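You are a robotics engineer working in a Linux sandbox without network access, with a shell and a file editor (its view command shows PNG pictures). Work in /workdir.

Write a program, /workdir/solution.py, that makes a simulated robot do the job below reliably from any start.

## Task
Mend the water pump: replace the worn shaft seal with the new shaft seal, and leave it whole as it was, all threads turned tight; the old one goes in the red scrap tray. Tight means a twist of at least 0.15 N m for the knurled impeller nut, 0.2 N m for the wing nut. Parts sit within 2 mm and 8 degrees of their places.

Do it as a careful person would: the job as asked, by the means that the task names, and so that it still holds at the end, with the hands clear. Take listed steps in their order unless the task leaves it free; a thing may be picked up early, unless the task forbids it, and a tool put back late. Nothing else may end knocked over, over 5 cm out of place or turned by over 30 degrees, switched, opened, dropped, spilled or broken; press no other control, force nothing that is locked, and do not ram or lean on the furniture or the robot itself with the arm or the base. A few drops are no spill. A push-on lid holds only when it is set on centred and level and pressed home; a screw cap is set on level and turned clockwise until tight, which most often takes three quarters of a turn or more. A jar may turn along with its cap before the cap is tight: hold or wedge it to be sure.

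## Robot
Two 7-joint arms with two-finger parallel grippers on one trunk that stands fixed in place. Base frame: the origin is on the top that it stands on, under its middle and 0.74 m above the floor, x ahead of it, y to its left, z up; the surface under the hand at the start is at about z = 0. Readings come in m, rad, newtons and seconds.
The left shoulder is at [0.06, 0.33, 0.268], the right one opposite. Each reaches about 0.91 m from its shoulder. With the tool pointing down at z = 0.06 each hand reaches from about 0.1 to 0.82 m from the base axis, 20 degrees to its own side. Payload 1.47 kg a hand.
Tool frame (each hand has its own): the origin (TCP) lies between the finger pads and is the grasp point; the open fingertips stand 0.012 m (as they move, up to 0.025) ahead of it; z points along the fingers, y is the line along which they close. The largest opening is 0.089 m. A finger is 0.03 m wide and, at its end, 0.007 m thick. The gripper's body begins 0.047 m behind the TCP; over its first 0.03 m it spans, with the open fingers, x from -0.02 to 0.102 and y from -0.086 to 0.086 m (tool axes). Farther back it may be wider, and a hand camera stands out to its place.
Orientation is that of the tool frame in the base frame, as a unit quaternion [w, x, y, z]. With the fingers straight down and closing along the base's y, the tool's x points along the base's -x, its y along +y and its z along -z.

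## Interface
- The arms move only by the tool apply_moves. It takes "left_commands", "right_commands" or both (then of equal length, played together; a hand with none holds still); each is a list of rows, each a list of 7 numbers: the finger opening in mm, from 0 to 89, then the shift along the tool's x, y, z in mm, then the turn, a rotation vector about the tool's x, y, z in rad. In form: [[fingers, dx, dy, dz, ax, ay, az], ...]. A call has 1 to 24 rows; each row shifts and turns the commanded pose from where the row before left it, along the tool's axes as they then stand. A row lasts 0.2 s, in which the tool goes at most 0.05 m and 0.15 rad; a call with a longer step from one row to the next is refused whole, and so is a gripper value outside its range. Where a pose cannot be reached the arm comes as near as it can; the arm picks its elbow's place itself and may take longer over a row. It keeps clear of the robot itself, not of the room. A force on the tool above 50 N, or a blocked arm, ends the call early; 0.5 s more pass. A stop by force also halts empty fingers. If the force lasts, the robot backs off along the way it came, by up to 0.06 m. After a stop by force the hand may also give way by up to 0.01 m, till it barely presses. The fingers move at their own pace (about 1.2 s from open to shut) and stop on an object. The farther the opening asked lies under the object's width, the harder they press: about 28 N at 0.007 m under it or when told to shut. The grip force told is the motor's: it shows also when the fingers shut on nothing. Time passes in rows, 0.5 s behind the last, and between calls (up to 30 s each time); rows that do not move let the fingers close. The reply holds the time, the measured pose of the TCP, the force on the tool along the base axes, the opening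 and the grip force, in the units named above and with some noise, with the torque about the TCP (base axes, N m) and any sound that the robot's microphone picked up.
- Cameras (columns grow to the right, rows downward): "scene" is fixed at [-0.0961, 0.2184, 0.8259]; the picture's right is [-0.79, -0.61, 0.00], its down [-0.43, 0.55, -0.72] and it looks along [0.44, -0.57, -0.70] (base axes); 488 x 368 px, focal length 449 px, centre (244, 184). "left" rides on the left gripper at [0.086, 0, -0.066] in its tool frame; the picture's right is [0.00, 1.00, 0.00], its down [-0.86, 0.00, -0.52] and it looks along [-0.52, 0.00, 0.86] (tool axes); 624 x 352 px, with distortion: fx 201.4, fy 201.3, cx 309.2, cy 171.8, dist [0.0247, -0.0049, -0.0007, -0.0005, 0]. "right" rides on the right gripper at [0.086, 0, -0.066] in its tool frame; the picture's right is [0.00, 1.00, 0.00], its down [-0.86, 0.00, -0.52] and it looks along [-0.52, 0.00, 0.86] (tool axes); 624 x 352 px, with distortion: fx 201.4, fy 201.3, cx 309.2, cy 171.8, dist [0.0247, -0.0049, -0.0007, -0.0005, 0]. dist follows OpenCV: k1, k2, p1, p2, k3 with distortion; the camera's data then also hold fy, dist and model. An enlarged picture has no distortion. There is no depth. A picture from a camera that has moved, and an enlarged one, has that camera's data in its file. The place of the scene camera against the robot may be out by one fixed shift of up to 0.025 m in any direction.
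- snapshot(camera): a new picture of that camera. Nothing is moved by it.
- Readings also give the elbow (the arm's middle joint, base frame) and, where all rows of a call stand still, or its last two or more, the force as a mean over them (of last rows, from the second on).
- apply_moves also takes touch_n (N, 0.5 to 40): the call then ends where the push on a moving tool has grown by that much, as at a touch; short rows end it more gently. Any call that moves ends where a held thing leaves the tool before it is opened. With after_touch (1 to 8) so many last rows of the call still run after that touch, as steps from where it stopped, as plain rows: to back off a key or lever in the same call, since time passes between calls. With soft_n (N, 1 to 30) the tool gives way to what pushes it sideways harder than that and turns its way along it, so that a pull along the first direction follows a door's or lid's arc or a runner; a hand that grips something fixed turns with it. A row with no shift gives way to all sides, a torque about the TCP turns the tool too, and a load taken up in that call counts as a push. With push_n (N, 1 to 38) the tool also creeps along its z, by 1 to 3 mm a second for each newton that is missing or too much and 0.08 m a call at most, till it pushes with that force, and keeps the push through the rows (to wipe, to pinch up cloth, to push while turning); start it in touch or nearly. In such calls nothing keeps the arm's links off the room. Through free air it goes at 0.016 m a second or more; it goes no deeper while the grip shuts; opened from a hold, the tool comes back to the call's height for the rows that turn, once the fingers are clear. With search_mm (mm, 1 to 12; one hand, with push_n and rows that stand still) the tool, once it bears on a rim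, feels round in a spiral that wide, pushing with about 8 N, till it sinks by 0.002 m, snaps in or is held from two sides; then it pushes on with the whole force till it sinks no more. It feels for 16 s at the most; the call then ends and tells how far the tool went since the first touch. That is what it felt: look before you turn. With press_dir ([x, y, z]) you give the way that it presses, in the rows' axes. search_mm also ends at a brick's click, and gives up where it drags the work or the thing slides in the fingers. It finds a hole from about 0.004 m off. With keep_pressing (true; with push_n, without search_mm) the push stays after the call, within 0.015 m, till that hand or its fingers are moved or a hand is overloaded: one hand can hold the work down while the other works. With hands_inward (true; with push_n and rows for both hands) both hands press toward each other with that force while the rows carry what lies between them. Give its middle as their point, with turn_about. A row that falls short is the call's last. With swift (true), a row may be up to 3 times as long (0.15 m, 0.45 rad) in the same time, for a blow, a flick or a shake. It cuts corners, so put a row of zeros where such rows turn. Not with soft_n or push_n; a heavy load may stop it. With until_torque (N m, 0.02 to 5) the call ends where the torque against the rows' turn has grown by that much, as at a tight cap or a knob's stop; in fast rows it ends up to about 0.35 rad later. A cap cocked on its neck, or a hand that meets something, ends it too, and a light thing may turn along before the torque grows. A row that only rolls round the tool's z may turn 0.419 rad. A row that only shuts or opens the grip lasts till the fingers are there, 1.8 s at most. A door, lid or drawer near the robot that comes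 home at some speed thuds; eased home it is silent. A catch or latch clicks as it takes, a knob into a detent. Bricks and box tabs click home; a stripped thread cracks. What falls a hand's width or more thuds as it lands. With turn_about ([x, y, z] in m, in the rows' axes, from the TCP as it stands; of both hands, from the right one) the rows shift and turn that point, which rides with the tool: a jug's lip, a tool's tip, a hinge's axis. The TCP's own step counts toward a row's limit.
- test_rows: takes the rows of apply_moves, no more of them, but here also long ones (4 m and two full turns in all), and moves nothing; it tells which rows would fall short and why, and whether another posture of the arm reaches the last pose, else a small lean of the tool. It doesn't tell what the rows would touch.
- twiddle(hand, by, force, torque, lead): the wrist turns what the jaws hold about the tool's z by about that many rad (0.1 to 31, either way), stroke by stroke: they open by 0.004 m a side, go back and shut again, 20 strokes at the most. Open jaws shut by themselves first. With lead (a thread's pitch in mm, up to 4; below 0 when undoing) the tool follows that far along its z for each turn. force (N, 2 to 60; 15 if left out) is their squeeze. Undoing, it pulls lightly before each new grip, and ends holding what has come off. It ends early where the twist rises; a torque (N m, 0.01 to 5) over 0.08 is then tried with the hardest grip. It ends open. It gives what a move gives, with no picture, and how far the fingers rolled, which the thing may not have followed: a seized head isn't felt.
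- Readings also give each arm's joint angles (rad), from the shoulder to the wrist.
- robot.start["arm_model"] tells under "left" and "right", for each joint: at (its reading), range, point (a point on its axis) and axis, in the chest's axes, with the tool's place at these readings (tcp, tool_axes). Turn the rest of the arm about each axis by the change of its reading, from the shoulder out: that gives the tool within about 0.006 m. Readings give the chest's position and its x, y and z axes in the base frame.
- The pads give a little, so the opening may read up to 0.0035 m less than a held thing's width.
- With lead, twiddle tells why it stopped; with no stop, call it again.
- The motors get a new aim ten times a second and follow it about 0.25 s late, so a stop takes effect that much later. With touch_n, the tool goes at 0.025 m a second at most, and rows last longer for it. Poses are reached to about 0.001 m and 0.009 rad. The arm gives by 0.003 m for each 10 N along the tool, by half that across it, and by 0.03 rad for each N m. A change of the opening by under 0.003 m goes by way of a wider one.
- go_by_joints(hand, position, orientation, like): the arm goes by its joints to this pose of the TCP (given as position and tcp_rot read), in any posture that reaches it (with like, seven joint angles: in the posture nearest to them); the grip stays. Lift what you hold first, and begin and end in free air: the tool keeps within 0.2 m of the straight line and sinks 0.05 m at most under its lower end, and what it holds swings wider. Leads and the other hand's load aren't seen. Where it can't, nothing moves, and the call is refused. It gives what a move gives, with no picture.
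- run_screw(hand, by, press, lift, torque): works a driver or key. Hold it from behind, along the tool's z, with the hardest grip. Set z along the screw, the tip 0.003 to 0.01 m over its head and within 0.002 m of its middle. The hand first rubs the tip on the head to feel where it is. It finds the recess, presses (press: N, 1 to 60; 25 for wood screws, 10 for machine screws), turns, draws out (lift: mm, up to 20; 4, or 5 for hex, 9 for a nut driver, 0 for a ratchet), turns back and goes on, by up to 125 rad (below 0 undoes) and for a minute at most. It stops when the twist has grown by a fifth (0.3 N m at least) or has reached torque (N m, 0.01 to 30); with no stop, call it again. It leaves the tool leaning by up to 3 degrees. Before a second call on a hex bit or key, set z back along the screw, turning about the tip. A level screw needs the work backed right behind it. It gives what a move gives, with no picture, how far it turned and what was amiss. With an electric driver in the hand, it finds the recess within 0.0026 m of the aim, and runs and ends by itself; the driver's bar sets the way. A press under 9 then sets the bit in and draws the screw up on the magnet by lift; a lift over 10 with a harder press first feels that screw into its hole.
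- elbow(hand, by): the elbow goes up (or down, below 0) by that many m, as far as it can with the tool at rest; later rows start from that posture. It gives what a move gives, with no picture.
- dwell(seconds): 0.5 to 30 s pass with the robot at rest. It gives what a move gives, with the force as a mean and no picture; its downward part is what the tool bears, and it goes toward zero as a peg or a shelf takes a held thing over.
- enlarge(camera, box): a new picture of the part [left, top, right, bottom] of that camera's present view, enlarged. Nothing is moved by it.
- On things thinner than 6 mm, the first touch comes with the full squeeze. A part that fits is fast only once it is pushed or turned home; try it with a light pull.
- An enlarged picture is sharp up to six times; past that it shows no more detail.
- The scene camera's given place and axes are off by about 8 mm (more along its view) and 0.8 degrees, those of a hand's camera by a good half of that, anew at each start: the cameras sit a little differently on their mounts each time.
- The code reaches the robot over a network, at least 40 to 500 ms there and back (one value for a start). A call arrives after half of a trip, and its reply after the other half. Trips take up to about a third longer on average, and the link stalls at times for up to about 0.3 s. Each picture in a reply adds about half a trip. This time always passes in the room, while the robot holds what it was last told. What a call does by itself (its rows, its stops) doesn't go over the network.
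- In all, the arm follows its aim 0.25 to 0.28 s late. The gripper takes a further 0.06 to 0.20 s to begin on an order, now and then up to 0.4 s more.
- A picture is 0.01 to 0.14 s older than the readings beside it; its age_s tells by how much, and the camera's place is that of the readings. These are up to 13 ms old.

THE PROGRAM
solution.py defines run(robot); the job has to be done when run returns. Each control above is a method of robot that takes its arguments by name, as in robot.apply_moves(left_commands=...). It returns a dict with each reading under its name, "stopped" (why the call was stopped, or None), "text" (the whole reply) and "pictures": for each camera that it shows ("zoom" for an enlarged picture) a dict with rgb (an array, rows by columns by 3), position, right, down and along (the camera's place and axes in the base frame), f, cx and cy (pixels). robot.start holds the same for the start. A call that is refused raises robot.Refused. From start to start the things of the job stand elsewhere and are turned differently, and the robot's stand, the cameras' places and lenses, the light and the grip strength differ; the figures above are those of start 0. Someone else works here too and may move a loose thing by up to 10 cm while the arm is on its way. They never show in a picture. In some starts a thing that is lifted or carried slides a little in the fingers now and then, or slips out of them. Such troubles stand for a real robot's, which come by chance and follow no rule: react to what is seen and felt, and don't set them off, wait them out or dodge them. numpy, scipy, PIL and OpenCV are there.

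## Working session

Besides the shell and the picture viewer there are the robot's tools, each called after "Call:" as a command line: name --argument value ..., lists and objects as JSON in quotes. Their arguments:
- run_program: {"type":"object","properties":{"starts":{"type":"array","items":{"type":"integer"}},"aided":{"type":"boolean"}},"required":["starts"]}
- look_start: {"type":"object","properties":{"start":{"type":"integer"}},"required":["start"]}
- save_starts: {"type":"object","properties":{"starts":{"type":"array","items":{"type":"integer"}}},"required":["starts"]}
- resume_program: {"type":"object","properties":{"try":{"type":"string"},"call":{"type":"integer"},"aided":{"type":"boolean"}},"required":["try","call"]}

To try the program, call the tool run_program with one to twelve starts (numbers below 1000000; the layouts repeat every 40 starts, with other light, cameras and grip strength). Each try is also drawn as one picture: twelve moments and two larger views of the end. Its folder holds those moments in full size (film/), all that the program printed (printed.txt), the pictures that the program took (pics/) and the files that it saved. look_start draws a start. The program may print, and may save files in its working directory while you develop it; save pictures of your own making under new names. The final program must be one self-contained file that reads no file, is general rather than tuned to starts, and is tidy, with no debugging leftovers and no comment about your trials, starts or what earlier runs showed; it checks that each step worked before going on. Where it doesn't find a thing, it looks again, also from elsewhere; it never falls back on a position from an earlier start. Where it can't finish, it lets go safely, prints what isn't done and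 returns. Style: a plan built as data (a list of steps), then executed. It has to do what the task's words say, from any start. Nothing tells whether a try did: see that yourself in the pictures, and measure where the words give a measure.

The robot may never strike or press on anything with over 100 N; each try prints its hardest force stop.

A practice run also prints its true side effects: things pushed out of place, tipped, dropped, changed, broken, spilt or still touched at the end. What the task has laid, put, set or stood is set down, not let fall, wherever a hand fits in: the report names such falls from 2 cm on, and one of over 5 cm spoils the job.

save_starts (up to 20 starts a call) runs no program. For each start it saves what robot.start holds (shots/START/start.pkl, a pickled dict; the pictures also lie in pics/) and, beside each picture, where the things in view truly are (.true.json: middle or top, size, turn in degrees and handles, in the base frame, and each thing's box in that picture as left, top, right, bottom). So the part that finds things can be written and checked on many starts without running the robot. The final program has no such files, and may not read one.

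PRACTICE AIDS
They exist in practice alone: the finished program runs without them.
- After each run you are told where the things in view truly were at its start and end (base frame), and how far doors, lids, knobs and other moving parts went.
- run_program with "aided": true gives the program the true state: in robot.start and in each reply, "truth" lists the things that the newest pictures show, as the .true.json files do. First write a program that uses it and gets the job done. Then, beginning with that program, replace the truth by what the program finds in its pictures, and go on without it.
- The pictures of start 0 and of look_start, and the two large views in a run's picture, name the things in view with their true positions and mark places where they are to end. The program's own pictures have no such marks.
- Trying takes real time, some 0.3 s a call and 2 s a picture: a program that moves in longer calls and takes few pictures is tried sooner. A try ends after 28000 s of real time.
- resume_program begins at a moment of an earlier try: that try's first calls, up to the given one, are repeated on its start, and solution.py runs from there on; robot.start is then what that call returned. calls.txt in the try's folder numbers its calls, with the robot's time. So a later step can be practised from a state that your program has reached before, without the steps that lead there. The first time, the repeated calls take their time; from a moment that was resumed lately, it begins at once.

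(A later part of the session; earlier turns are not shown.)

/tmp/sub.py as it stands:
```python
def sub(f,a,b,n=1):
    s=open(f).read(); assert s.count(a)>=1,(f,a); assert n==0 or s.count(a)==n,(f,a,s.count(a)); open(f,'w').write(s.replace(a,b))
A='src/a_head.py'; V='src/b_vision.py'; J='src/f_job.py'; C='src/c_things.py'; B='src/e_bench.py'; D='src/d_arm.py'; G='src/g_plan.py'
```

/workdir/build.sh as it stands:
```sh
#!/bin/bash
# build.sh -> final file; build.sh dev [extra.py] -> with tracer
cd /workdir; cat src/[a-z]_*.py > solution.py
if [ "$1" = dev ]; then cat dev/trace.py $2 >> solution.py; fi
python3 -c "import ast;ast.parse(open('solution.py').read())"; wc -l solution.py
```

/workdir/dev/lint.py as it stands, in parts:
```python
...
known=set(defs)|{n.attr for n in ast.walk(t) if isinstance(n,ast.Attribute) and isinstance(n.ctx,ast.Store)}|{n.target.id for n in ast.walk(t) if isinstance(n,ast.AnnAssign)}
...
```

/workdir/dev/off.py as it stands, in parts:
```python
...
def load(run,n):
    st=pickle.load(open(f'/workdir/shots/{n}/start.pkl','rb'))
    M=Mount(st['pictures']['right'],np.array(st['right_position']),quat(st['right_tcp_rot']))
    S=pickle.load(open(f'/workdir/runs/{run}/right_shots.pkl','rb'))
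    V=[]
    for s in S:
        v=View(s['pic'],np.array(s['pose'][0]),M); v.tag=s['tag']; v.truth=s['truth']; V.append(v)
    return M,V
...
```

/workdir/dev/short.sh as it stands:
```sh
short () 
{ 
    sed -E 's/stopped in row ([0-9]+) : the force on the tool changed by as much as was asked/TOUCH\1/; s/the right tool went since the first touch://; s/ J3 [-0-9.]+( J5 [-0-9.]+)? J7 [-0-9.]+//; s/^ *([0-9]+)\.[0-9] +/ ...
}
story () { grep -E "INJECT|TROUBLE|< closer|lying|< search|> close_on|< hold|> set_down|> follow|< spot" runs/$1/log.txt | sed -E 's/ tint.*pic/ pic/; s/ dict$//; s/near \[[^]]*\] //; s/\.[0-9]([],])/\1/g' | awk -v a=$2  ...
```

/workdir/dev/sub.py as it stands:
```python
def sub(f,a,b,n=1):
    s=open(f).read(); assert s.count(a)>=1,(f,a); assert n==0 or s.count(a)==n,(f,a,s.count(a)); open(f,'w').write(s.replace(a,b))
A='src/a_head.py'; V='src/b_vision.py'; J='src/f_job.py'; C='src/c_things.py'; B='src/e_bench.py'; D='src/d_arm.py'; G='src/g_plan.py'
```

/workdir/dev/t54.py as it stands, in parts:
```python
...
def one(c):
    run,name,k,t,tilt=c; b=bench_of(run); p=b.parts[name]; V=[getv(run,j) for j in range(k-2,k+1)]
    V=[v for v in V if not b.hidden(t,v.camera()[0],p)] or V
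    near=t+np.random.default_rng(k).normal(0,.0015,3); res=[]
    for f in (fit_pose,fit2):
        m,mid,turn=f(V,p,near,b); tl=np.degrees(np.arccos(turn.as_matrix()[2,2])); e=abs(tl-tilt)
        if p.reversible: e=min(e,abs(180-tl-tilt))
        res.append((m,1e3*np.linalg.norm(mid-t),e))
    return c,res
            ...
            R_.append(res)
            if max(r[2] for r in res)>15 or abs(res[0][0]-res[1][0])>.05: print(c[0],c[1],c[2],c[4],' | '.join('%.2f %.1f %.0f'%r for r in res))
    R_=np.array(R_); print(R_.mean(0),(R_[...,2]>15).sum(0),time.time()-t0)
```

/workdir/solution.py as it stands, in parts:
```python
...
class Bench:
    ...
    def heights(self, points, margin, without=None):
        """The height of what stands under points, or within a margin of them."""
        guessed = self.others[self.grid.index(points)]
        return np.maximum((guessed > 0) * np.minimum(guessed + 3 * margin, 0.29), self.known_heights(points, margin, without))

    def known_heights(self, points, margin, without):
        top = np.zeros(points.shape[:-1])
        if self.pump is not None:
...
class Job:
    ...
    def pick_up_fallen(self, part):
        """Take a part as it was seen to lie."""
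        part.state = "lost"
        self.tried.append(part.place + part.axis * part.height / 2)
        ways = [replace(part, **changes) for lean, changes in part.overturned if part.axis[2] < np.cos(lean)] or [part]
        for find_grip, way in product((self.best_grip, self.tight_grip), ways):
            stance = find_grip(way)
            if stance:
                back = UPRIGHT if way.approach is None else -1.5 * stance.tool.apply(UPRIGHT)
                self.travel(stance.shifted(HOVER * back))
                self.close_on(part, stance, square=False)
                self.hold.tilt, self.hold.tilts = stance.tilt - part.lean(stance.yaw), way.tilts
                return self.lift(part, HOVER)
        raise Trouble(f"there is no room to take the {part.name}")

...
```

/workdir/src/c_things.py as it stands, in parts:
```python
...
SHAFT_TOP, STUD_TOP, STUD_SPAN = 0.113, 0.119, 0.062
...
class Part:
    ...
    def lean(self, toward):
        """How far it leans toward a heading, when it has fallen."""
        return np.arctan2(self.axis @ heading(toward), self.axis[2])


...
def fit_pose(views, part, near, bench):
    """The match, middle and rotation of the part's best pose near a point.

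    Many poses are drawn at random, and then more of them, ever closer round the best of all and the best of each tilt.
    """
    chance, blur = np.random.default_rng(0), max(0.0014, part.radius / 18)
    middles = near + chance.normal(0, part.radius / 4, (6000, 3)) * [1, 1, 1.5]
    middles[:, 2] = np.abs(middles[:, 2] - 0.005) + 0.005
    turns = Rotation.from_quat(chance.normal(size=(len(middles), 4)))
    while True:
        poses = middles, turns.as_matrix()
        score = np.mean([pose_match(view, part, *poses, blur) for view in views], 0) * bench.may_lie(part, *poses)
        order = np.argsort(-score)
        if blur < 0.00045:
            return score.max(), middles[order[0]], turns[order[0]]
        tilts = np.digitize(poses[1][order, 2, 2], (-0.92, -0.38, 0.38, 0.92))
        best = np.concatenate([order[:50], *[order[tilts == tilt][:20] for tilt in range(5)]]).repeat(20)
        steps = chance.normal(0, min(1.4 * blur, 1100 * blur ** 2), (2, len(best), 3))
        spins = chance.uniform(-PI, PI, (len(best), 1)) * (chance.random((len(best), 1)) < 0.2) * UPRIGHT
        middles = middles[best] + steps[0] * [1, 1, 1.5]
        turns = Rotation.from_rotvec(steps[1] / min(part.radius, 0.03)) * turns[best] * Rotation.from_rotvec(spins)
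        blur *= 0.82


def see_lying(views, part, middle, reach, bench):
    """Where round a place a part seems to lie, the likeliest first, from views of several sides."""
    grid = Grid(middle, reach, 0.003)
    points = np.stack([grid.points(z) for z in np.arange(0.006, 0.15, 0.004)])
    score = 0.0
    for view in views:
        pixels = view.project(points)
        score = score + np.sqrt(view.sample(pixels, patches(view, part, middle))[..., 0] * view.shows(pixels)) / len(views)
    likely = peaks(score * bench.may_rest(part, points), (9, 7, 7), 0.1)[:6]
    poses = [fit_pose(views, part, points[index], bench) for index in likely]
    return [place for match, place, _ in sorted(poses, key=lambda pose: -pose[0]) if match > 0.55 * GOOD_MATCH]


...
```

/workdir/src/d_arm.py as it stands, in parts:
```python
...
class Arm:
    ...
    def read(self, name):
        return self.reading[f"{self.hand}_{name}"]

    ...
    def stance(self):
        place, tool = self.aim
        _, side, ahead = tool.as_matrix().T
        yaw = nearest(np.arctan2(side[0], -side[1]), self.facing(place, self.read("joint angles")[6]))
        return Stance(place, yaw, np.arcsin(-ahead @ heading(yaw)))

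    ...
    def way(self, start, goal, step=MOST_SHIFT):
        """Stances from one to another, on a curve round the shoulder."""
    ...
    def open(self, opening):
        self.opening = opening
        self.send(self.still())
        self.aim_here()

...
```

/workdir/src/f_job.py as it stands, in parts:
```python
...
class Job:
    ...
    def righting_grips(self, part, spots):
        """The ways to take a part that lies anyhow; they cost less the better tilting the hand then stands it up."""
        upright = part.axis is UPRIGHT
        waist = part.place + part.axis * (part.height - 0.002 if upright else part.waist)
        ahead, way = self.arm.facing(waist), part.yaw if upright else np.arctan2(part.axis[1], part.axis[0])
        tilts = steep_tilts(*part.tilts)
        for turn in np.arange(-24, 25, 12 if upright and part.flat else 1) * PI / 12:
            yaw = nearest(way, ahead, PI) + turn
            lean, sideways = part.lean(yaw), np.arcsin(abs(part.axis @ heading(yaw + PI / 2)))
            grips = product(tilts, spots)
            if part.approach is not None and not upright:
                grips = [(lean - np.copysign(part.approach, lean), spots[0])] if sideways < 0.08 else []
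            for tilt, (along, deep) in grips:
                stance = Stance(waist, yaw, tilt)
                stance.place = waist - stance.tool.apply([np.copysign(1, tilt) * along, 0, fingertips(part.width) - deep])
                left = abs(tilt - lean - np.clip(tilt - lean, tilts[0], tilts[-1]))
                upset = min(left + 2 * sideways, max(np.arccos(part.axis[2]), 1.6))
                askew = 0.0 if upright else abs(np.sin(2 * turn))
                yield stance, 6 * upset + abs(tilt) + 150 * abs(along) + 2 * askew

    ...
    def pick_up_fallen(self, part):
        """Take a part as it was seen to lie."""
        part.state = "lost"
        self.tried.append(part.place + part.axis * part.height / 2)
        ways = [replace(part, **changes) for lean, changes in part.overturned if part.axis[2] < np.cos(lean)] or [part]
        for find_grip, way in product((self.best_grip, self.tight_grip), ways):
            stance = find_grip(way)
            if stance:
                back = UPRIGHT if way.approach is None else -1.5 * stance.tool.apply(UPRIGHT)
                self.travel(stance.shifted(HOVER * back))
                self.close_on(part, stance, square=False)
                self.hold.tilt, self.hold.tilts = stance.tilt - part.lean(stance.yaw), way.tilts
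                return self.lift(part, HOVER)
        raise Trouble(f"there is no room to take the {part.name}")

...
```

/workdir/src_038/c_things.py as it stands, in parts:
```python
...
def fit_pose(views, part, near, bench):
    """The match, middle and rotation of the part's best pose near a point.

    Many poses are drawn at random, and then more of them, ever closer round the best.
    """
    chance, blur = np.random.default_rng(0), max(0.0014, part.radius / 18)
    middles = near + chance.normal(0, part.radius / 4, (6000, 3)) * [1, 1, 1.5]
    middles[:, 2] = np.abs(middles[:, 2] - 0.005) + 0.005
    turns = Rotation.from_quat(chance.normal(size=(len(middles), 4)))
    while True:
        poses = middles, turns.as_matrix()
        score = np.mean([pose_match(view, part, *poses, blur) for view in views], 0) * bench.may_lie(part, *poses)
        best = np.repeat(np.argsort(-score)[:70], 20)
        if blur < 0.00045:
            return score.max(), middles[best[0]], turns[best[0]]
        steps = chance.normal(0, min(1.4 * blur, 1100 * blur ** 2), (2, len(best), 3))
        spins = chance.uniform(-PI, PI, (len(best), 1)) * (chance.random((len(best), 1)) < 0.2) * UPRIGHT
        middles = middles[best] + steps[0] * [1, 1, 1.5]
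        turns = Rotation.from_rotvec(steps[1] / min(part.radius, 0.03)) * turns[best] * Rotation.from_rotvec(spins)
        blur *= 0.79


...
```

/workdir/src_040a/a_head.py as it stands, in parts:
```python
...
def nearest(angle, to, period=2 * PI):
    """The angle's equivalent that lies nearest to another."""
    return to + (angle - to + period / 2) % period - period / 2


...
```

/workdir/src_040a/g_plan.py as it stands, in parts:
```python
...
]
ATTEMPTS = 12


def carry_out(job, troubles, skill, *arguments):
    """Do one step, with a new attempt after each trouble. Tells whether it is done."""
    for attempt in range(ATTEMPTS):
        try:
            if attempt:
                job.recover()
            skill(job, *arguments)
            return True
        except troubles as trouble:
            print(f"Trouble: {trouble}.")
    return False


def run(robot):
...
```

```bash
cd /workdir && . dev/short.sh; grep -B5 -m3 "met something" runs/040_start22/log.txt | grep -E "close_on|#" | short 130; grep -B3 "TROUBLE a pose" runs/040_start22/log.txt | short 230; echo == 35; story 040_start35 290 2000 125 | grep -v -E "spot cover False|follow|lying" | head -32;  grep -B2 "TROUBLE a pose" runs/040_start35/log.txt | short 230; echo == 15;  story 040_start15 290 1100 125 | grep -v -E "spot cover False|follow|lying" | head -16
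```

```text
501 #226 apply 5  p [182.5, 179.8, 83.5] y73 l42.2 F [0.3, 0.5, 0.4] T 0.0 w53.5 g0 
501 > close_on cover S([168.9, 137.1, 33.3] y74 t42)
504 #227 apply 11 touch=6 p [173.5, 149.2, 48.1] y73 l42.2 F [0.4, -0.4, 1.0] T -0.02 w53.5 g0 
505 #228 apply 1  p [172.8, 149.9, 48.1] y74 l42.4 F [0.2, -0.2, -0.4] T 0.0 w53.5 g0 
507 #229 apply 5 touch=6 p [172.3, 146.7, 44.6] y73 l41.7 F [0.8, -0.1, 1.3] T -0.03 w53.5 g0 TOUCH4
593 #257 apply 5  p [174.3, 179.2, 82.7] y87 l43.2 F [-0.4, -0.6, -0.6] T -0.02 w53.7 g0 
593 > close_on cover S([172.2, 132.4, 33.4] y87 t42)
596 #258 apply 11 touch=6 p [172.8, 146.3, 48.4] y87 l43.2 F [0.9, -0.1, -0.8] T -0.03 w53.7 g0 
597 #259 apply 1  p [172.6, 146.3, 48.2] y87 l42.8 F [-0.3, 0.4, -0.1] T 0.04 w53.7 g0 
598 #260 apply 5 touch=6 p [173.0, 144.1, 44.8] y87 l41.7 F [-0.4, -0.2, 1.6] T -0.02 w53.7 g0 TOUCH4
684 #289 apply 5  p [174.0, 172.4, 81.9] y86 l43.0 F [-0.3, 0.1, 0.4] T -0.01 w53.5 g0 
684 > close_on cover S([171.7, 127.8, 33.4] y85 t42)
687 #290 apply 11 touch=6 p [172.4, 140.4, 47.6] y86 l42.9 F [0.3, 0.4, 0.4] T 0.01 w53.5 g0 
688 #291 apply 1  p [173.1, 140.2, 48.0] y86 l42.6 F [0.1, -0.4, -0.5] T 0.03 w53.5 g0 
690 #292 apply 5 touch=6 p [173.1, 136.6, 44.4] y86 l41.6 F [1.2, -0.3, 2.7] T 0.01 w53.5 g0 TOUCH4
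776 #320 apply 11  p [171.8, 167.4, 83.4] y90 l14.8 F [0.5, 0.1, 0.4] T -0.02 w53.7 g0 
777 #321 apply 5  p [171.5, 168.2, 83.2] y90 l36.1 F [-0.2, -0.3, -0.9] T 0.02 w53.7 g0 right hand out of reach, approached as far as the arm can: row 4 (row 4: the arm would meet the other arm; short by 0.0 m and 0.122 rad)
779 #322 apply 3  p [171.7, 167.4, 84.2] y91 l14.4 F [0.6, 1.0, 0.2] T 0.02 w53.7 g0 
779 !! TROUBLE a pose is out of reach
== 35
303 > set_down S([336, 99, 35] y57 t0) table
316 < spot second wing nut True [334, 99, 0] yaw 57.2 TRUE [335, 100, 10] foot 0 yaw 17.0 tilt 0  pic 16
321 < spot cover True [253, -120, 96] yaw -0.0 TRUE [253, -120, 116] foot 96 yaw -90.0 tilt 0  pic 17
321 > close_on cover S([253, -119, 142] y0 t0)
328 < hold [0, -0, 46] gap 39.7
331 > set_down S([167, 91, 46] y76 t0) table
331 INJECT cover off [-11, 77, 177]
337 !! TROUBLE the cover has left the fingers
401 < closer 0.83 [340, 105, 24] tilt 165 TRUE [341, 106, 24] foot -16 yaw -29.0 tilt 165 pic 25
401 < search fallen [344, 102, 43] axis [-193, 181, -964] rise 0.000
423 > close_on cover S([347, 99, 57] y137 t-15)
431 < hold [0, 0, 14] gap 69.4
434 > set_down S([165, 82, 71] y76 t-44) table
511 < closer 0.83 [169, 130, 20] tilt 179  pic 33
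511 < search fallen [168, 130, 40] axis [22, 0, -999] rise 0.000
535 > close_on cover S([168, 130, 54] y0 t-1)
544 !! TROUBLE the fingers did not get the cover
610 < closer 0.83 [84, 168, 20] tilt 180 TRUE [85, 169, 20] foot 0 yaw -75.0 tilt 180 pic 42
610 < search fallen [84, 168, 40] axis [-0, -2, -1000] rise 0.000
632 !! TROUBLE a pose is out of reach
696 < closer 0.64 [84, 168, 19] tilt 179 TRUE [85, 169, 20] foot 0 yaw -75.0 tilt 180 pic 49
696 < search fallen [84, 168, 40] axis [8, -1, -1000] rise 0.000
720 > close_on cover S([84, 168, 54] y185 t1)
728 < hold [0, 0, 14] gap 68.8
731 > set_down S([170, 101, 71] y76 t44) table
811 < closer 0.42 [166, 80, 28] tilt 130 TRUE [166, 82, 27] foot -29 yaw 174.0 tilt 133 pic 59
845 < closer 0.26 [255, -32, 35] tilt 106 TRUE [166, 82, 27] foot -29 yaw 174.0 tilt 133 pic 62
924 < closer 0.27 [261, -33, 36] tilt 105 TRUE [166, 82, 27] foot -29 yaw 174.0 tilt 133 pic 68
958 < closer 0.26 [260, -32, 35] tilt 106 TRUE [166, 82, 27] foot -29 yaw 174.0 tilt 133 pic 71
1036 < closer 0.45 [166, 80, 27] tilt 130 TRUE [166, 82, 27] foot -29 yaw 174.0 tilt 133 pic 77
1115 < closer 0.43 [166, 80, 27] tilt 132 TRUE [166, 82, 27] foot -29 yaw 174.0 tilt 133 pic 85
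1150 < closer 0.29 [250, -118, 121] tilt 13 TRUE [166, 82, 27] foot -29 yaw 174.0 tilt 133 pic 88
631 #250 apply 5  p [110.7, 168.4, 183.0] y162 l0.1 F [-0.1, 0.1, 0.7] T -0.02 w80.5 g0 right hand out of reach, approached as far as the arm can: row 3 (row 3: the arm would meet the other arm; short by 0.033 m and 0.052 rad)
632 #251 apply 2  p [139.5, 167.1, 243.3] y166 l0.3 F [-0.2, 0.6, 0.5] T 0.04 w80.5 g0 
632 !! TROUBLE a pose is out of reach
== 15
300 < spot second wing nut False [253, -182, 116] yaw -49.9 TRUE [333, -185, 6] foot -15 yaw 59.0 tilt 115  pic 20
303 < spot second wing nut False [253, -182, 116] yaw -49.9 TRUE [333, -185, 6] foot -15 yaw 59.0 tilt 115  pic 22
303 < spot second wing nut False [253, -182, 116] yaw -49.9 TRUE [333, -185, 6] foot -15 yaw 59.0 tilt 115  pic 23
303 < spot second wing nut False [253, -182, 116] yaw -49.9 TRUE [333, -185, 6] foot -15 yaw 59.0 tilt 115  pic 24
303 < spot second wing nut False [253, -182, 116] yaw -49.9 TRUE [333, -185, 6] foot -15 yaw 59.0 tilt 115  pic 25
308 < spot second wing nut False [253, -182, 116] yaw -49.9 TRUE [333, -185, 6] foot -15 yaw 59.0 tilt 115  pic 27
308 < spot second wing nut False [253, -182, 116] yaw -49.9 TRUE [333, -185, 6] foot -15 yaw 59.0 tilt 115  pic 28
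308 < spot second wing nut False [253, -182, 116] yaw -49.9 TRUE [333, -185, 6] foot -15 yaw 59.0 tilt 115  pic 29
315 < spot second wing nut False [253, -182, 116] yaw -49.9 TRUE [333, -185, 6] foot -15 yaw 59.0 tilt 115  pic 31
315 < spot second wing nut False [253, -182, 116] yaw -49.9 TRUE [333, -185, 6] foot -15 yaw 59.0 tilt 115  pic 32
360 < closer 0.57 [333, -185, 6] tilt 116 TRUE [333, -185, 6] foot -15 yaw 59.0 tilt 115 pic 35
360 < search fallen [338, -192, 10] axis [-567, 701, -431] rise 0.000
373 > close_on second wing nut S([341, -196, 27] y-51 t0)
380 < hold [-11, 0, 20] gap 14.0
383 > set_down S([286, 15, 29] y-26 t32) table
399 < spot second wing nut False [269, 23, 0] yaw -115.3 TRUE [262, 30, 6] foot -15 yaw 83.0 tilt 115  pic 36
```

```bash
cd /workdir && python3 - <<'E'
exec(open('dev/sub.py').read())
sub(J,'''                grips = [(lean - np.copysign(part.approach, lean), spots[0])] if sideways < 0.08 else []
''','''                tilt = nearest(lean + part.approach, 0.0)
                grips = [(tilt, spots[0])] if sideways < 0.08 and -1.1 < tilt < 0.6 else []
''')
sub(J,'''                self.hold.tilt, self.hold.tilts = stance.tilt - part.lean(stance.yaw), way.tilts
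''','''                self.hold.tilt, self.hold.tilts = way.approach or stance.tilt - part.lean(stance.yaw), way.tilts
''')
sub(C,"best = np.concatenate([order[:50], *[order[tilts == tilt][:20] for tilt in range(5)]]).repeat(20)","best = np.concatenate([order[:40], *[order[tilts == tilt][:8] for tilt in range(5)]]).repeat(20)")
sub(C,"blur *= 0.82","blur *= 0.79")
sub(C,"(9, 7, 7), 0.1)[:6]","(9, 7, 7), 0.1)[:3 if part.radius > STUD_SPAN else 6]")
sub(G,"ATTEMPTS = 12\n","ATTEMPTS, PATIENCE = 12, 1800.0         # for one step; no attempt begins later than so many seconds after the first\n")
sub(G,'''    for attempt in range(ATTEMPTS):
''','''    last_chance = job.arm.reading["t"] + PATIENCE
    for attempt in range(ATTEMPTS):
''')
sub(G,'''            print(f"Trouble: {trouble}.")
''','''            print(f"Trouble: {trouble}.")
        if job.arm.reading["t"] > last_chance:
            break
''')
E
./build.sh && python3 dev/lint.py; awk 'length>125{print FILENAME": "FNR}' src/*.py
python3 -c "
import pickle; print(pickle.load(open('shots/0/start.pkl','rb'))['t'])"
sed -i 's/for f in (fit_pose,fit2):/for f in (fit_pose,):/; s/ or abs(res\[0\]\[0\]-res\[1\]\[0\])>.05//; s#+sorted(glob.glob(./workdir/runs/04\*/log.txt.))##' dev/t54.py
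timeout 150 python3 dev/t54.py; timeout 100 python3 dev/t55.py | cut -c1-110
```

```text
1850 solution.py
unknown attrs set()
src/e_bench.py: 168
0.0
47
033_start51 worn seal 62 0.0 0.49 2.4 16
037_start43 knurled nut 53 0.0 0.87 1.9 21
037_start48 impeller 53 15.0 0.52 10.4 149
037_start57 impeller 30 15.0 0.61 10.9 149
037_start66 knurled nut 74 90.0 0.52 3.7 16
037_start67 impeller 30 15.0 0.59 11.4 152
[[ 0.68  2.01 13.22]] [6] 69.83598065376282
180 [([286.0, 24.0, 54.0], 82, 0, 80), ([220.0, 165.0, 72.0], 114, 44, 0)] 180
there is no room to take the cover
132.3 [] None
there is no room to take the cover
132.3 [] None
132.3 [([183.0, 54.0, 36.0], 196, -42, 49), ([227.0, 148.0, 90.0], 114, 44, 0)] 90
there is no room to take the cover
132.3 [] None
there is no room to take the cover
132.3 [] None
132.3 [([204.0, 71.0, 33.0], -49, -42, 54), ([228.0, 146.0, 88.0], 114, 44, 0)] 90
there is no room to take the cover
132.3 [] None
there is no room to take the cover
132.3 [] None
178 [([206.0, 54.0, 55.0], 68, -2, 80), ([220.0, 165.0, 72.0], 114, 44, 0)] 180
180 [([154.0, 45.0, 54.0], 164, 0, 80), ([220.0, 165.0, 72.0], 114, 44, 0)] 180
30 [([257.0, 17.0, 58.0], 67, 30, 54), ([472.0, -60.0, 47.0], 33, 0, 0)] 0
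[[0.24, 0.01], [0.44, 0.01], [0.34, 0.18], [0.12, 0.01], [0.14, -0.16], [0.34, -0.16], [0.61, 0.01], [0.56, 0.
```

```bash
cd /workdir && python3 - <<'E'
exec(open('dev/sub.py').read())
sub(B,'''        return np.maximum((guessed > 0) * np.minimum(guessed + 3 * margin, 0.29), self.known_heights(points, margin, without))

    def known_heights(self, points, margin, without):
''','''        guessed = (guessed > 0) * np.minimum(guessed + 3 * margin, 0.29)
        return np.maximum(guessed, self.known_heights(points, margin, without))

    def known_heights(self, points, margin, without):
        """The same for only those things whose shape is known."""
''')
sub(J,'''        """Take a part as it was seen to lie."""''','''        """Take a part as it was seen to lie: from above, or along the fingers where it would be in their way."""''')
E
./build.sh && python3 dev/lint.py; awk 'length>125{print FILENAME": "FNR}' src/*.py; diff -r src_038 src | grep '^>' | cut -c3- | sed -n '1,200p' | grep -v '^$' | tail -95; grep -n -i -E "truth|open\(|pickle|start [0-9]|trial" solution.py; rm -rf src_041; cp -r src src_041
```

```text
1852 solution.py
unknown attrs set()
    Many poses are drawn at random, and then more of them, ever closer round the best of all and the best of each tilt.
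        order = np.argsort(-score)
            return score.max(), middles[order[0]], turns[order[0]]
        tilts = np.digitize(poses[1][order, 2, 2], (-0.92, -0.38, 0.38, 0.92))
        best = np.concatenate([order[:40], *[order[tilts == tilt][:8] for tilt in range(5)]]).repeat(20)
    likely = peaks(score * bench.may_rest(part, points), (9, 7, 7), 0.1)[:3 if part.radius > STUD_SPAN else 6]
    def shifted(self, shift):
        return Stance(self.place + shift, self.yaw, self.tilt)
        return self.shifted(by * UPRIGHT)
    tilts: tuple = Part.tilts
    def away(self, place):
        """How far each cell of the table's grid is from a place."""
        return np.linalg.norm(self.grid.points() - at(place, 0.0), axis=-1)
            known |= self.away(place) < radius
                yaw_known = part.flat and part.state == "table"
                yield (place, yaw, WING_NUT_BLOCKS, ()) if yaw_known else (place, yaw, part.blocks, part.drums)
        guessed = self.others[self.grid.index(points)]
        guessed = (guessed > 0) * np.minimum(guessed + 3 * margin, 0.29)
        return np.maximum(guessed, self.known_heights(points, margin, without))
    def known_heights(self, points, margin, without):
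        """The same for only those things whose shape is known."""
        top = np.zeros(points.shape[:-1])
            top = ((inner - margin <= radius) & (radius <= outer + margin)) * height
        It is not in mid-air or on the mast, inside other things only as far as it is hollow, and high up only on the pump.
        over_pump, off_mast = (x < 0.05) & (np.hypot(x, y) < 0.08), np.hypot(points[..., 0], points[..., 1]) > 0.06
        bearing = np.minimum(self.known_heights(points, 0.004, part), np.where(over_pump, np.inf, TRAY_TOP))
        lowest = self.known_heights(points, 0.0, part) + 0.004 - part.height * (part.radius > STUD_SPAN)
        return off_mast & (lowest < z) & (z < bearing + min(part.radius, 0.03) + 0.008)
        return self.may_rest(part, middles) * (self.known_heights(points, 0.0, part) < points[..., 2] + 0.004).mean(-1)
        """Take over the pose in which a part was seen to lie; nothing tall stands where it does."""
        self.others = np.minimum(self.others, 3 * np.maximum(self.away(middle) - part.radius - 0.01, 0.0))
        points, away, cover, own = self.grid.points(), self.away, self.parts["cover"], self.shoulders[0]
REARMOST = 0.14                 # of a hand that can turn all round without meeting the mast
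STEEP_TILTS = (-72, -66, -60, -52, -44, -35, -25, -12, 0, 12, 20, 26, 32, 38, 44)
def steep_tilts(least, most):
    return np.radians([tilt for tilt in STEEP_TILTS if least <= tilt <= most])
        """Take the empty hand home and the arm into its first posture, if steep tilts have swung its joints round."""
        arm, point = self.arm, np.maximum(point, [REARMOST, -np.inf, 0.0])
        """A place, and then those on two rings round it that the hand can stand over."""
        bench, places = self.bench, [at(place, 0.0)]
        for radius, count in ((0.2, 6), (0.37, 12)):
            for angle in np.arange(count) * 2 * PI / count:
                middle = np.maximum(places[0] + radius * heading(angle), [REARMOST - 0.02, -np.inf, 0.0])
                in_reach = bench.workable(middle) and apart(middle, self.arm.shoulder) < FARTHEST + 0.08
                if in_reach and bench.heights(middle, 0.0) < 0.2 and min(apart(middle, other) for other in places) > 0.07:
                    places.append(middle)
        return places
        best, part.tumbled, lost_at = [0.0], True, self.lost_at.setdefault(part, part.place)
        for middle in self.surroundings(lost_at):
            if apart(middle, lost_at) > 0.25 and best[0] > FAIR_MATCH:
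                break
                best = max(best, self.look_closer(part, point), key=lambda pose: pose[0])
                if best[0] > GOOD_MATCH:
                    return self.bench.note(part, *best[1:])
        if best[0] < FAIR_MATCH:
        self.bench.note(part, *best[1:])
        """Come straight down to a part and shut the fingers on it."""
        arm, opening, back = self.arm, self.arm.opening, self.arm.stance.place - stance.place
        near = stance.shifted(0.02 * (UPRIGHT if square else back / np.linalg.norm(back)))
        upright = part.axis is UPRIGHT
        waist = part.place + part.axis * (part.height - 0.002 if upright else part.waist)
        ahead, way = self.arm.facing(waist), part.yaw if upright else np.arctan2(part.axis[1], part.axis[0])
        tilts = steep_tilts(*part.tilts)
        for turn in np.arange(-24, 25, 12 if upright and part.flat else 1) * PI / 12:
            grips = product(tilts, spots)
            if part.approach is not None and not upright:
                tilt = nearest(lean + part.approach, 0.0)
                grips = [(tilt, spots[0])] if sideways < 0.08 and -1.1 < tilt < 0.6 else []
            for tilt, (along, deep) in grips:
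                askew = 0.0 if upright else abs(np.sin(2 * turn))
        """The best stance to take a part in, or None. The fingers' opening is set for it."""
        self.arm.opening, points = part.opening, closing_points(part.opening, part.width)
    def tight_grip(self, part):
        """The same where room is short: with the fingers less wide, and with their corners if need be."""
        self.arm.opening = part.width + 5 if part.axis is UPRIGHT else part.opening - 5
        points = closing_points(self.arm.opening, part.width)
        return self.best_stance(self.righting_grips(part, CORNER_SPOTS), points, least_room=MARGINS[0])
        """Take a part as it was seen to lie: from above, or along the fingers where it would be in their way."""
        ways = [replace(part, **changes) for lean, changes in part.overturned if part.axis[2] < np.cos(lean)] or [part]
        for find_grip, way in product((self.best_grip, self.tight_grip), ways):
            stance = find_grip(way)
            if stance:
                back = UPRIGHT if way.approach is None else -1.5 * stance.tool.apply(UPRIGHT)
                self.travel(stance.shifted(HOVER * back))
                self.close_on(part, stance, square=False)
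                self.hold.tilt, self.hold.tilts = way.approach or stance.tilt - part.lean(stance.yaw), way.tilts
                return self.lift(part, HOVER)
        raise Trouble(f"there is no room to take the {part.name}")
            arm.go(stance.higher(-0.012 if hold.square else -0.03), step=0.002, rest=0, touch_n=2.5)
        arm, bench, hold, steep = self.arm, self.bench, self.hold, steep_tilts(*self.hold.tilts)
        next_tilt = steep[0 if hold.tilt > 0 else -1] if topples and hold.tilts[0] > STEEP_TILTS[0] else 0.0
ATTEMPTS, PATIENCE = 12, 1800.0         # for one step; no attempt begins later than so many seconds after the first
    last_chance = job.arm.reading["t"] + PATIENCE
        if job.arm.reading["t"] > last_chance:
            break
814:    def open(self, opening):
1456:        self.arm.open(hold.opening)
1795:        arm.open(hold.opening if hold else max(arm.opening, min(round(arm.gap) + 10, 89), 30))
```

```bash
cd /workdir; ls runs | tail -4; diff -rq src src_041; cat src/[a-g]_*.py | diff -q - solution.py; tail -3 solution.py; ps aux --sort=-%cpu | head -4 | cut -c1-150
```

```text
040_start22
040_start33
040_start35
040_start6
            print("Not done: " + "; ".join(words for words, *_ in PLAN[number:]) + ".")
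            return
    print("The new seal is in, the pump is closed and tight, and the worn seal lies in the red tray.")
USER       PID %CPU %MEM    VSZ   RSS TTY      STAT START   TIME COMMAND
root       429  0.7  0.0      0     0 ?        I    11:56   2:10 [kdamond.0]
root         1  0.6  0.3  65928 13304 ?        S<Ll 11:56   1:59 /process_api --firecracker-init --addr 0.0.0.0:2024 --max-ws-buffer-size 32768 --bloc
```

Call:
run_program --starts '[908,933]'

```text
start 908: the program ran to its end; ended at 984 s after 490 calls; force stops 0; side effects: none; picture: runs/041_start908/film.png
truly, at the start (base frame, m): new shaft seal middle [0.253, -0.161, 0.006], turned -126.0 degrees; pump cover middle [0.203, -0.07, 0.116], turned -90.0 degrees; knurled impeller nut middle [0.203, -0.07, 0.11], turned -90.0 degrees; wing nut middle [0.203, -0.008, 0.12], turned -90.0 degrees; wing nut middle [0.203, -0.132, 0.12], turned -90.0 degrees; red scrap tray top [0.278, -0.27, 0.004], turned -90.0 degrees; creased slot liner middle [0.287, -0.492, 0.039], turned -90.0 degrees; creased slot liner middle [0.287, -0.548, 0.039], turned -90.0 degrees; creased slot liner middle [0.241, -0.492, 0.039], turned -90.0 degrees; creased slot liner middle [0.241, -0.548, 0.039], turned -90.0 degrees; leaflet middle [0.489, 0.001, 0.133], turned -89.0 degrees; leaflet middle [0.562, -0.705, 0.133], turned -90.0 degrees; liner rack middle [0.218, -0.52, 0.015], turned -90.0 degrees; large bare stator middle [0.318, -0.705, 0.033], turned -90.0 degrees; scrap tray middle [0.278, -0.27, 0.016], turned -90.0 degrees; water pump body middle [0.208, -0.07, 0.06], turned -90.0 degrees
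truly, at the end (base frame, m): new shaft seal middle [0.203, -0.069, 0.082], turned 55.0 degrees; brass impeller middle [0.203, -0.07, 0.096], turned -91.0 degrees; pump cover middle [0.203, -0.07, 0.116], turned -90.0 degrees; knurled impeller nut middle [0.203, -0.07, 0.11], turned 109.0 degrees; wing nut middle [0.203, -0.008, 0.12], turned -85.0 degrees; wing nut middle [0.203, -0.132, 0.12], turned -95.0 degrees; worn shaft seal middle [0.281, -0.268, 0.01], turned -90.0 degrees; red scrap tray top [0.278, -0.27, 0.004], turned -90.0 degrees; water pump body middle [0.207, -0.07, 0.06], turned -90.0 degrees; seal card middle [0.163, -0.24, 0.002], turned -90.0 degrees; scrap tray middle [0.278, -0.27, 0.016], turned -90.0 degrees; leaflet middle [0.489, 0.001, 0.133], turned -89.0 degrees; three-eared end shield middle [0.297, 0.385, 0.014], turned -90.0 degrees; leaflet middle [0.577, 0.57, 0.133], turned -90.0 degrees; ventilator frame middle [0.243, 0.57, 0.033], turned -90.0 degrees; creased slot liner middle [0.195, -0.492, 0.039], turned -90.0 degrees
The new seal is in, the pump is closed and tight, and the worn seal lies in the red tray.

start 933: the program ran to its end; ended at 949 s after 514 calls; force stops 0; side effects: none; picture: runs/041_start933/film.png
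truly, at the start (base frame, m): new shaft seal middle [0.158, -0.249, 0.006], turned 39.0 degrees; brass impeller middle [0.253, -0.12, 0.096], turned -90.0 degrees; pump cover middle [0.253, -0.12, 0.116], turned -90.0 degrees; knurled impeller nut middle [0.253, -0.12, 0.11], turned -90.0 degrees; wing nut middle [0.253, -0.058, 0.12], turned -90.0 degrees; wing nut middle [0.253, -0.182, 0.12], turned -90.0 degrees; red scrap tray top [0.226, -0.382, 0.004], turned -13.0 degrees; water pump body middle [0.258, -0.12, 0.06], turned -90.0 degrees; creased slot liner middle [0.291, -0.542, 0.039], turned -90.0 degrees; creased slot liner middle [0.337, -0.542, 0.039], turned -90.0 degrees; leaflet middle [0.542, -0.203, 0.133], turned -81.0 degrees; creased slot liner middle [0.245, -0.542, 0.039], turned -90.0 degrees; creased slot liner middle [0.199, -0.542, 0.039], turned -90.0 degrees; scrap tray middle [0.226, -0.382, 0.016], turned -13.0 degrees; creased slot liner middle [0.291, -0.598, 0.039], turned -90.0 degrees; creased slot liner middle [0.337, -0.598, 0.039], turned -90.0 degrees
truly, at the end (base frame, m): new shaft seal middle [0.253, -0.12, 0.082], turned 39.0 degrees; brass impeller middle [0.253, -0.119, 0.096], turned -90.0 degrees; pump cover middle [0.253, -0.119, 0.116], turned -90.0 degrees; knurled impeller nut middle [0.253, -0.12, 0.11], turned 107.0 degrees; wing nut middle [0.253, -0.058, 0.12], turned -98.0 degrees; wing nut middle [0.253, -0.182, 0.12], turned 64.0 degrees; worn shaft seal middle [0.238, -0.384, 0.01], turned -103.0 degrees; red scrap tray top [0.226, -0.382, 0.004], turned -13.0 degrees; water pump body middle [0.258, -0.12, 0.06], turned -90.0 degrees; seal card middle [0.212, -0.286, 0.002], turned -90.0 degrees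; scrap tray middle [0.226, -0.382, 0.016], turned -13.0 degrees; leaflet middle [0.542, -0.203, 0.133], turned -81.0 degrees; ventilator frame middle [0.293, 0.52, 0.033], turned -90.0 degrees; small wound stator middle [0.233, 0.365, 0.019], turned -90.0 degrees; three-eared end shield middle [0.347, 0.335, 0.014], turned -90.0 degrees; creased slot liner middle [0.245, -0.542, 0.039], turned -90.0 degrees
The new seal is in, the pump is closed and tight, and the worn seal lies in the red tray.
```

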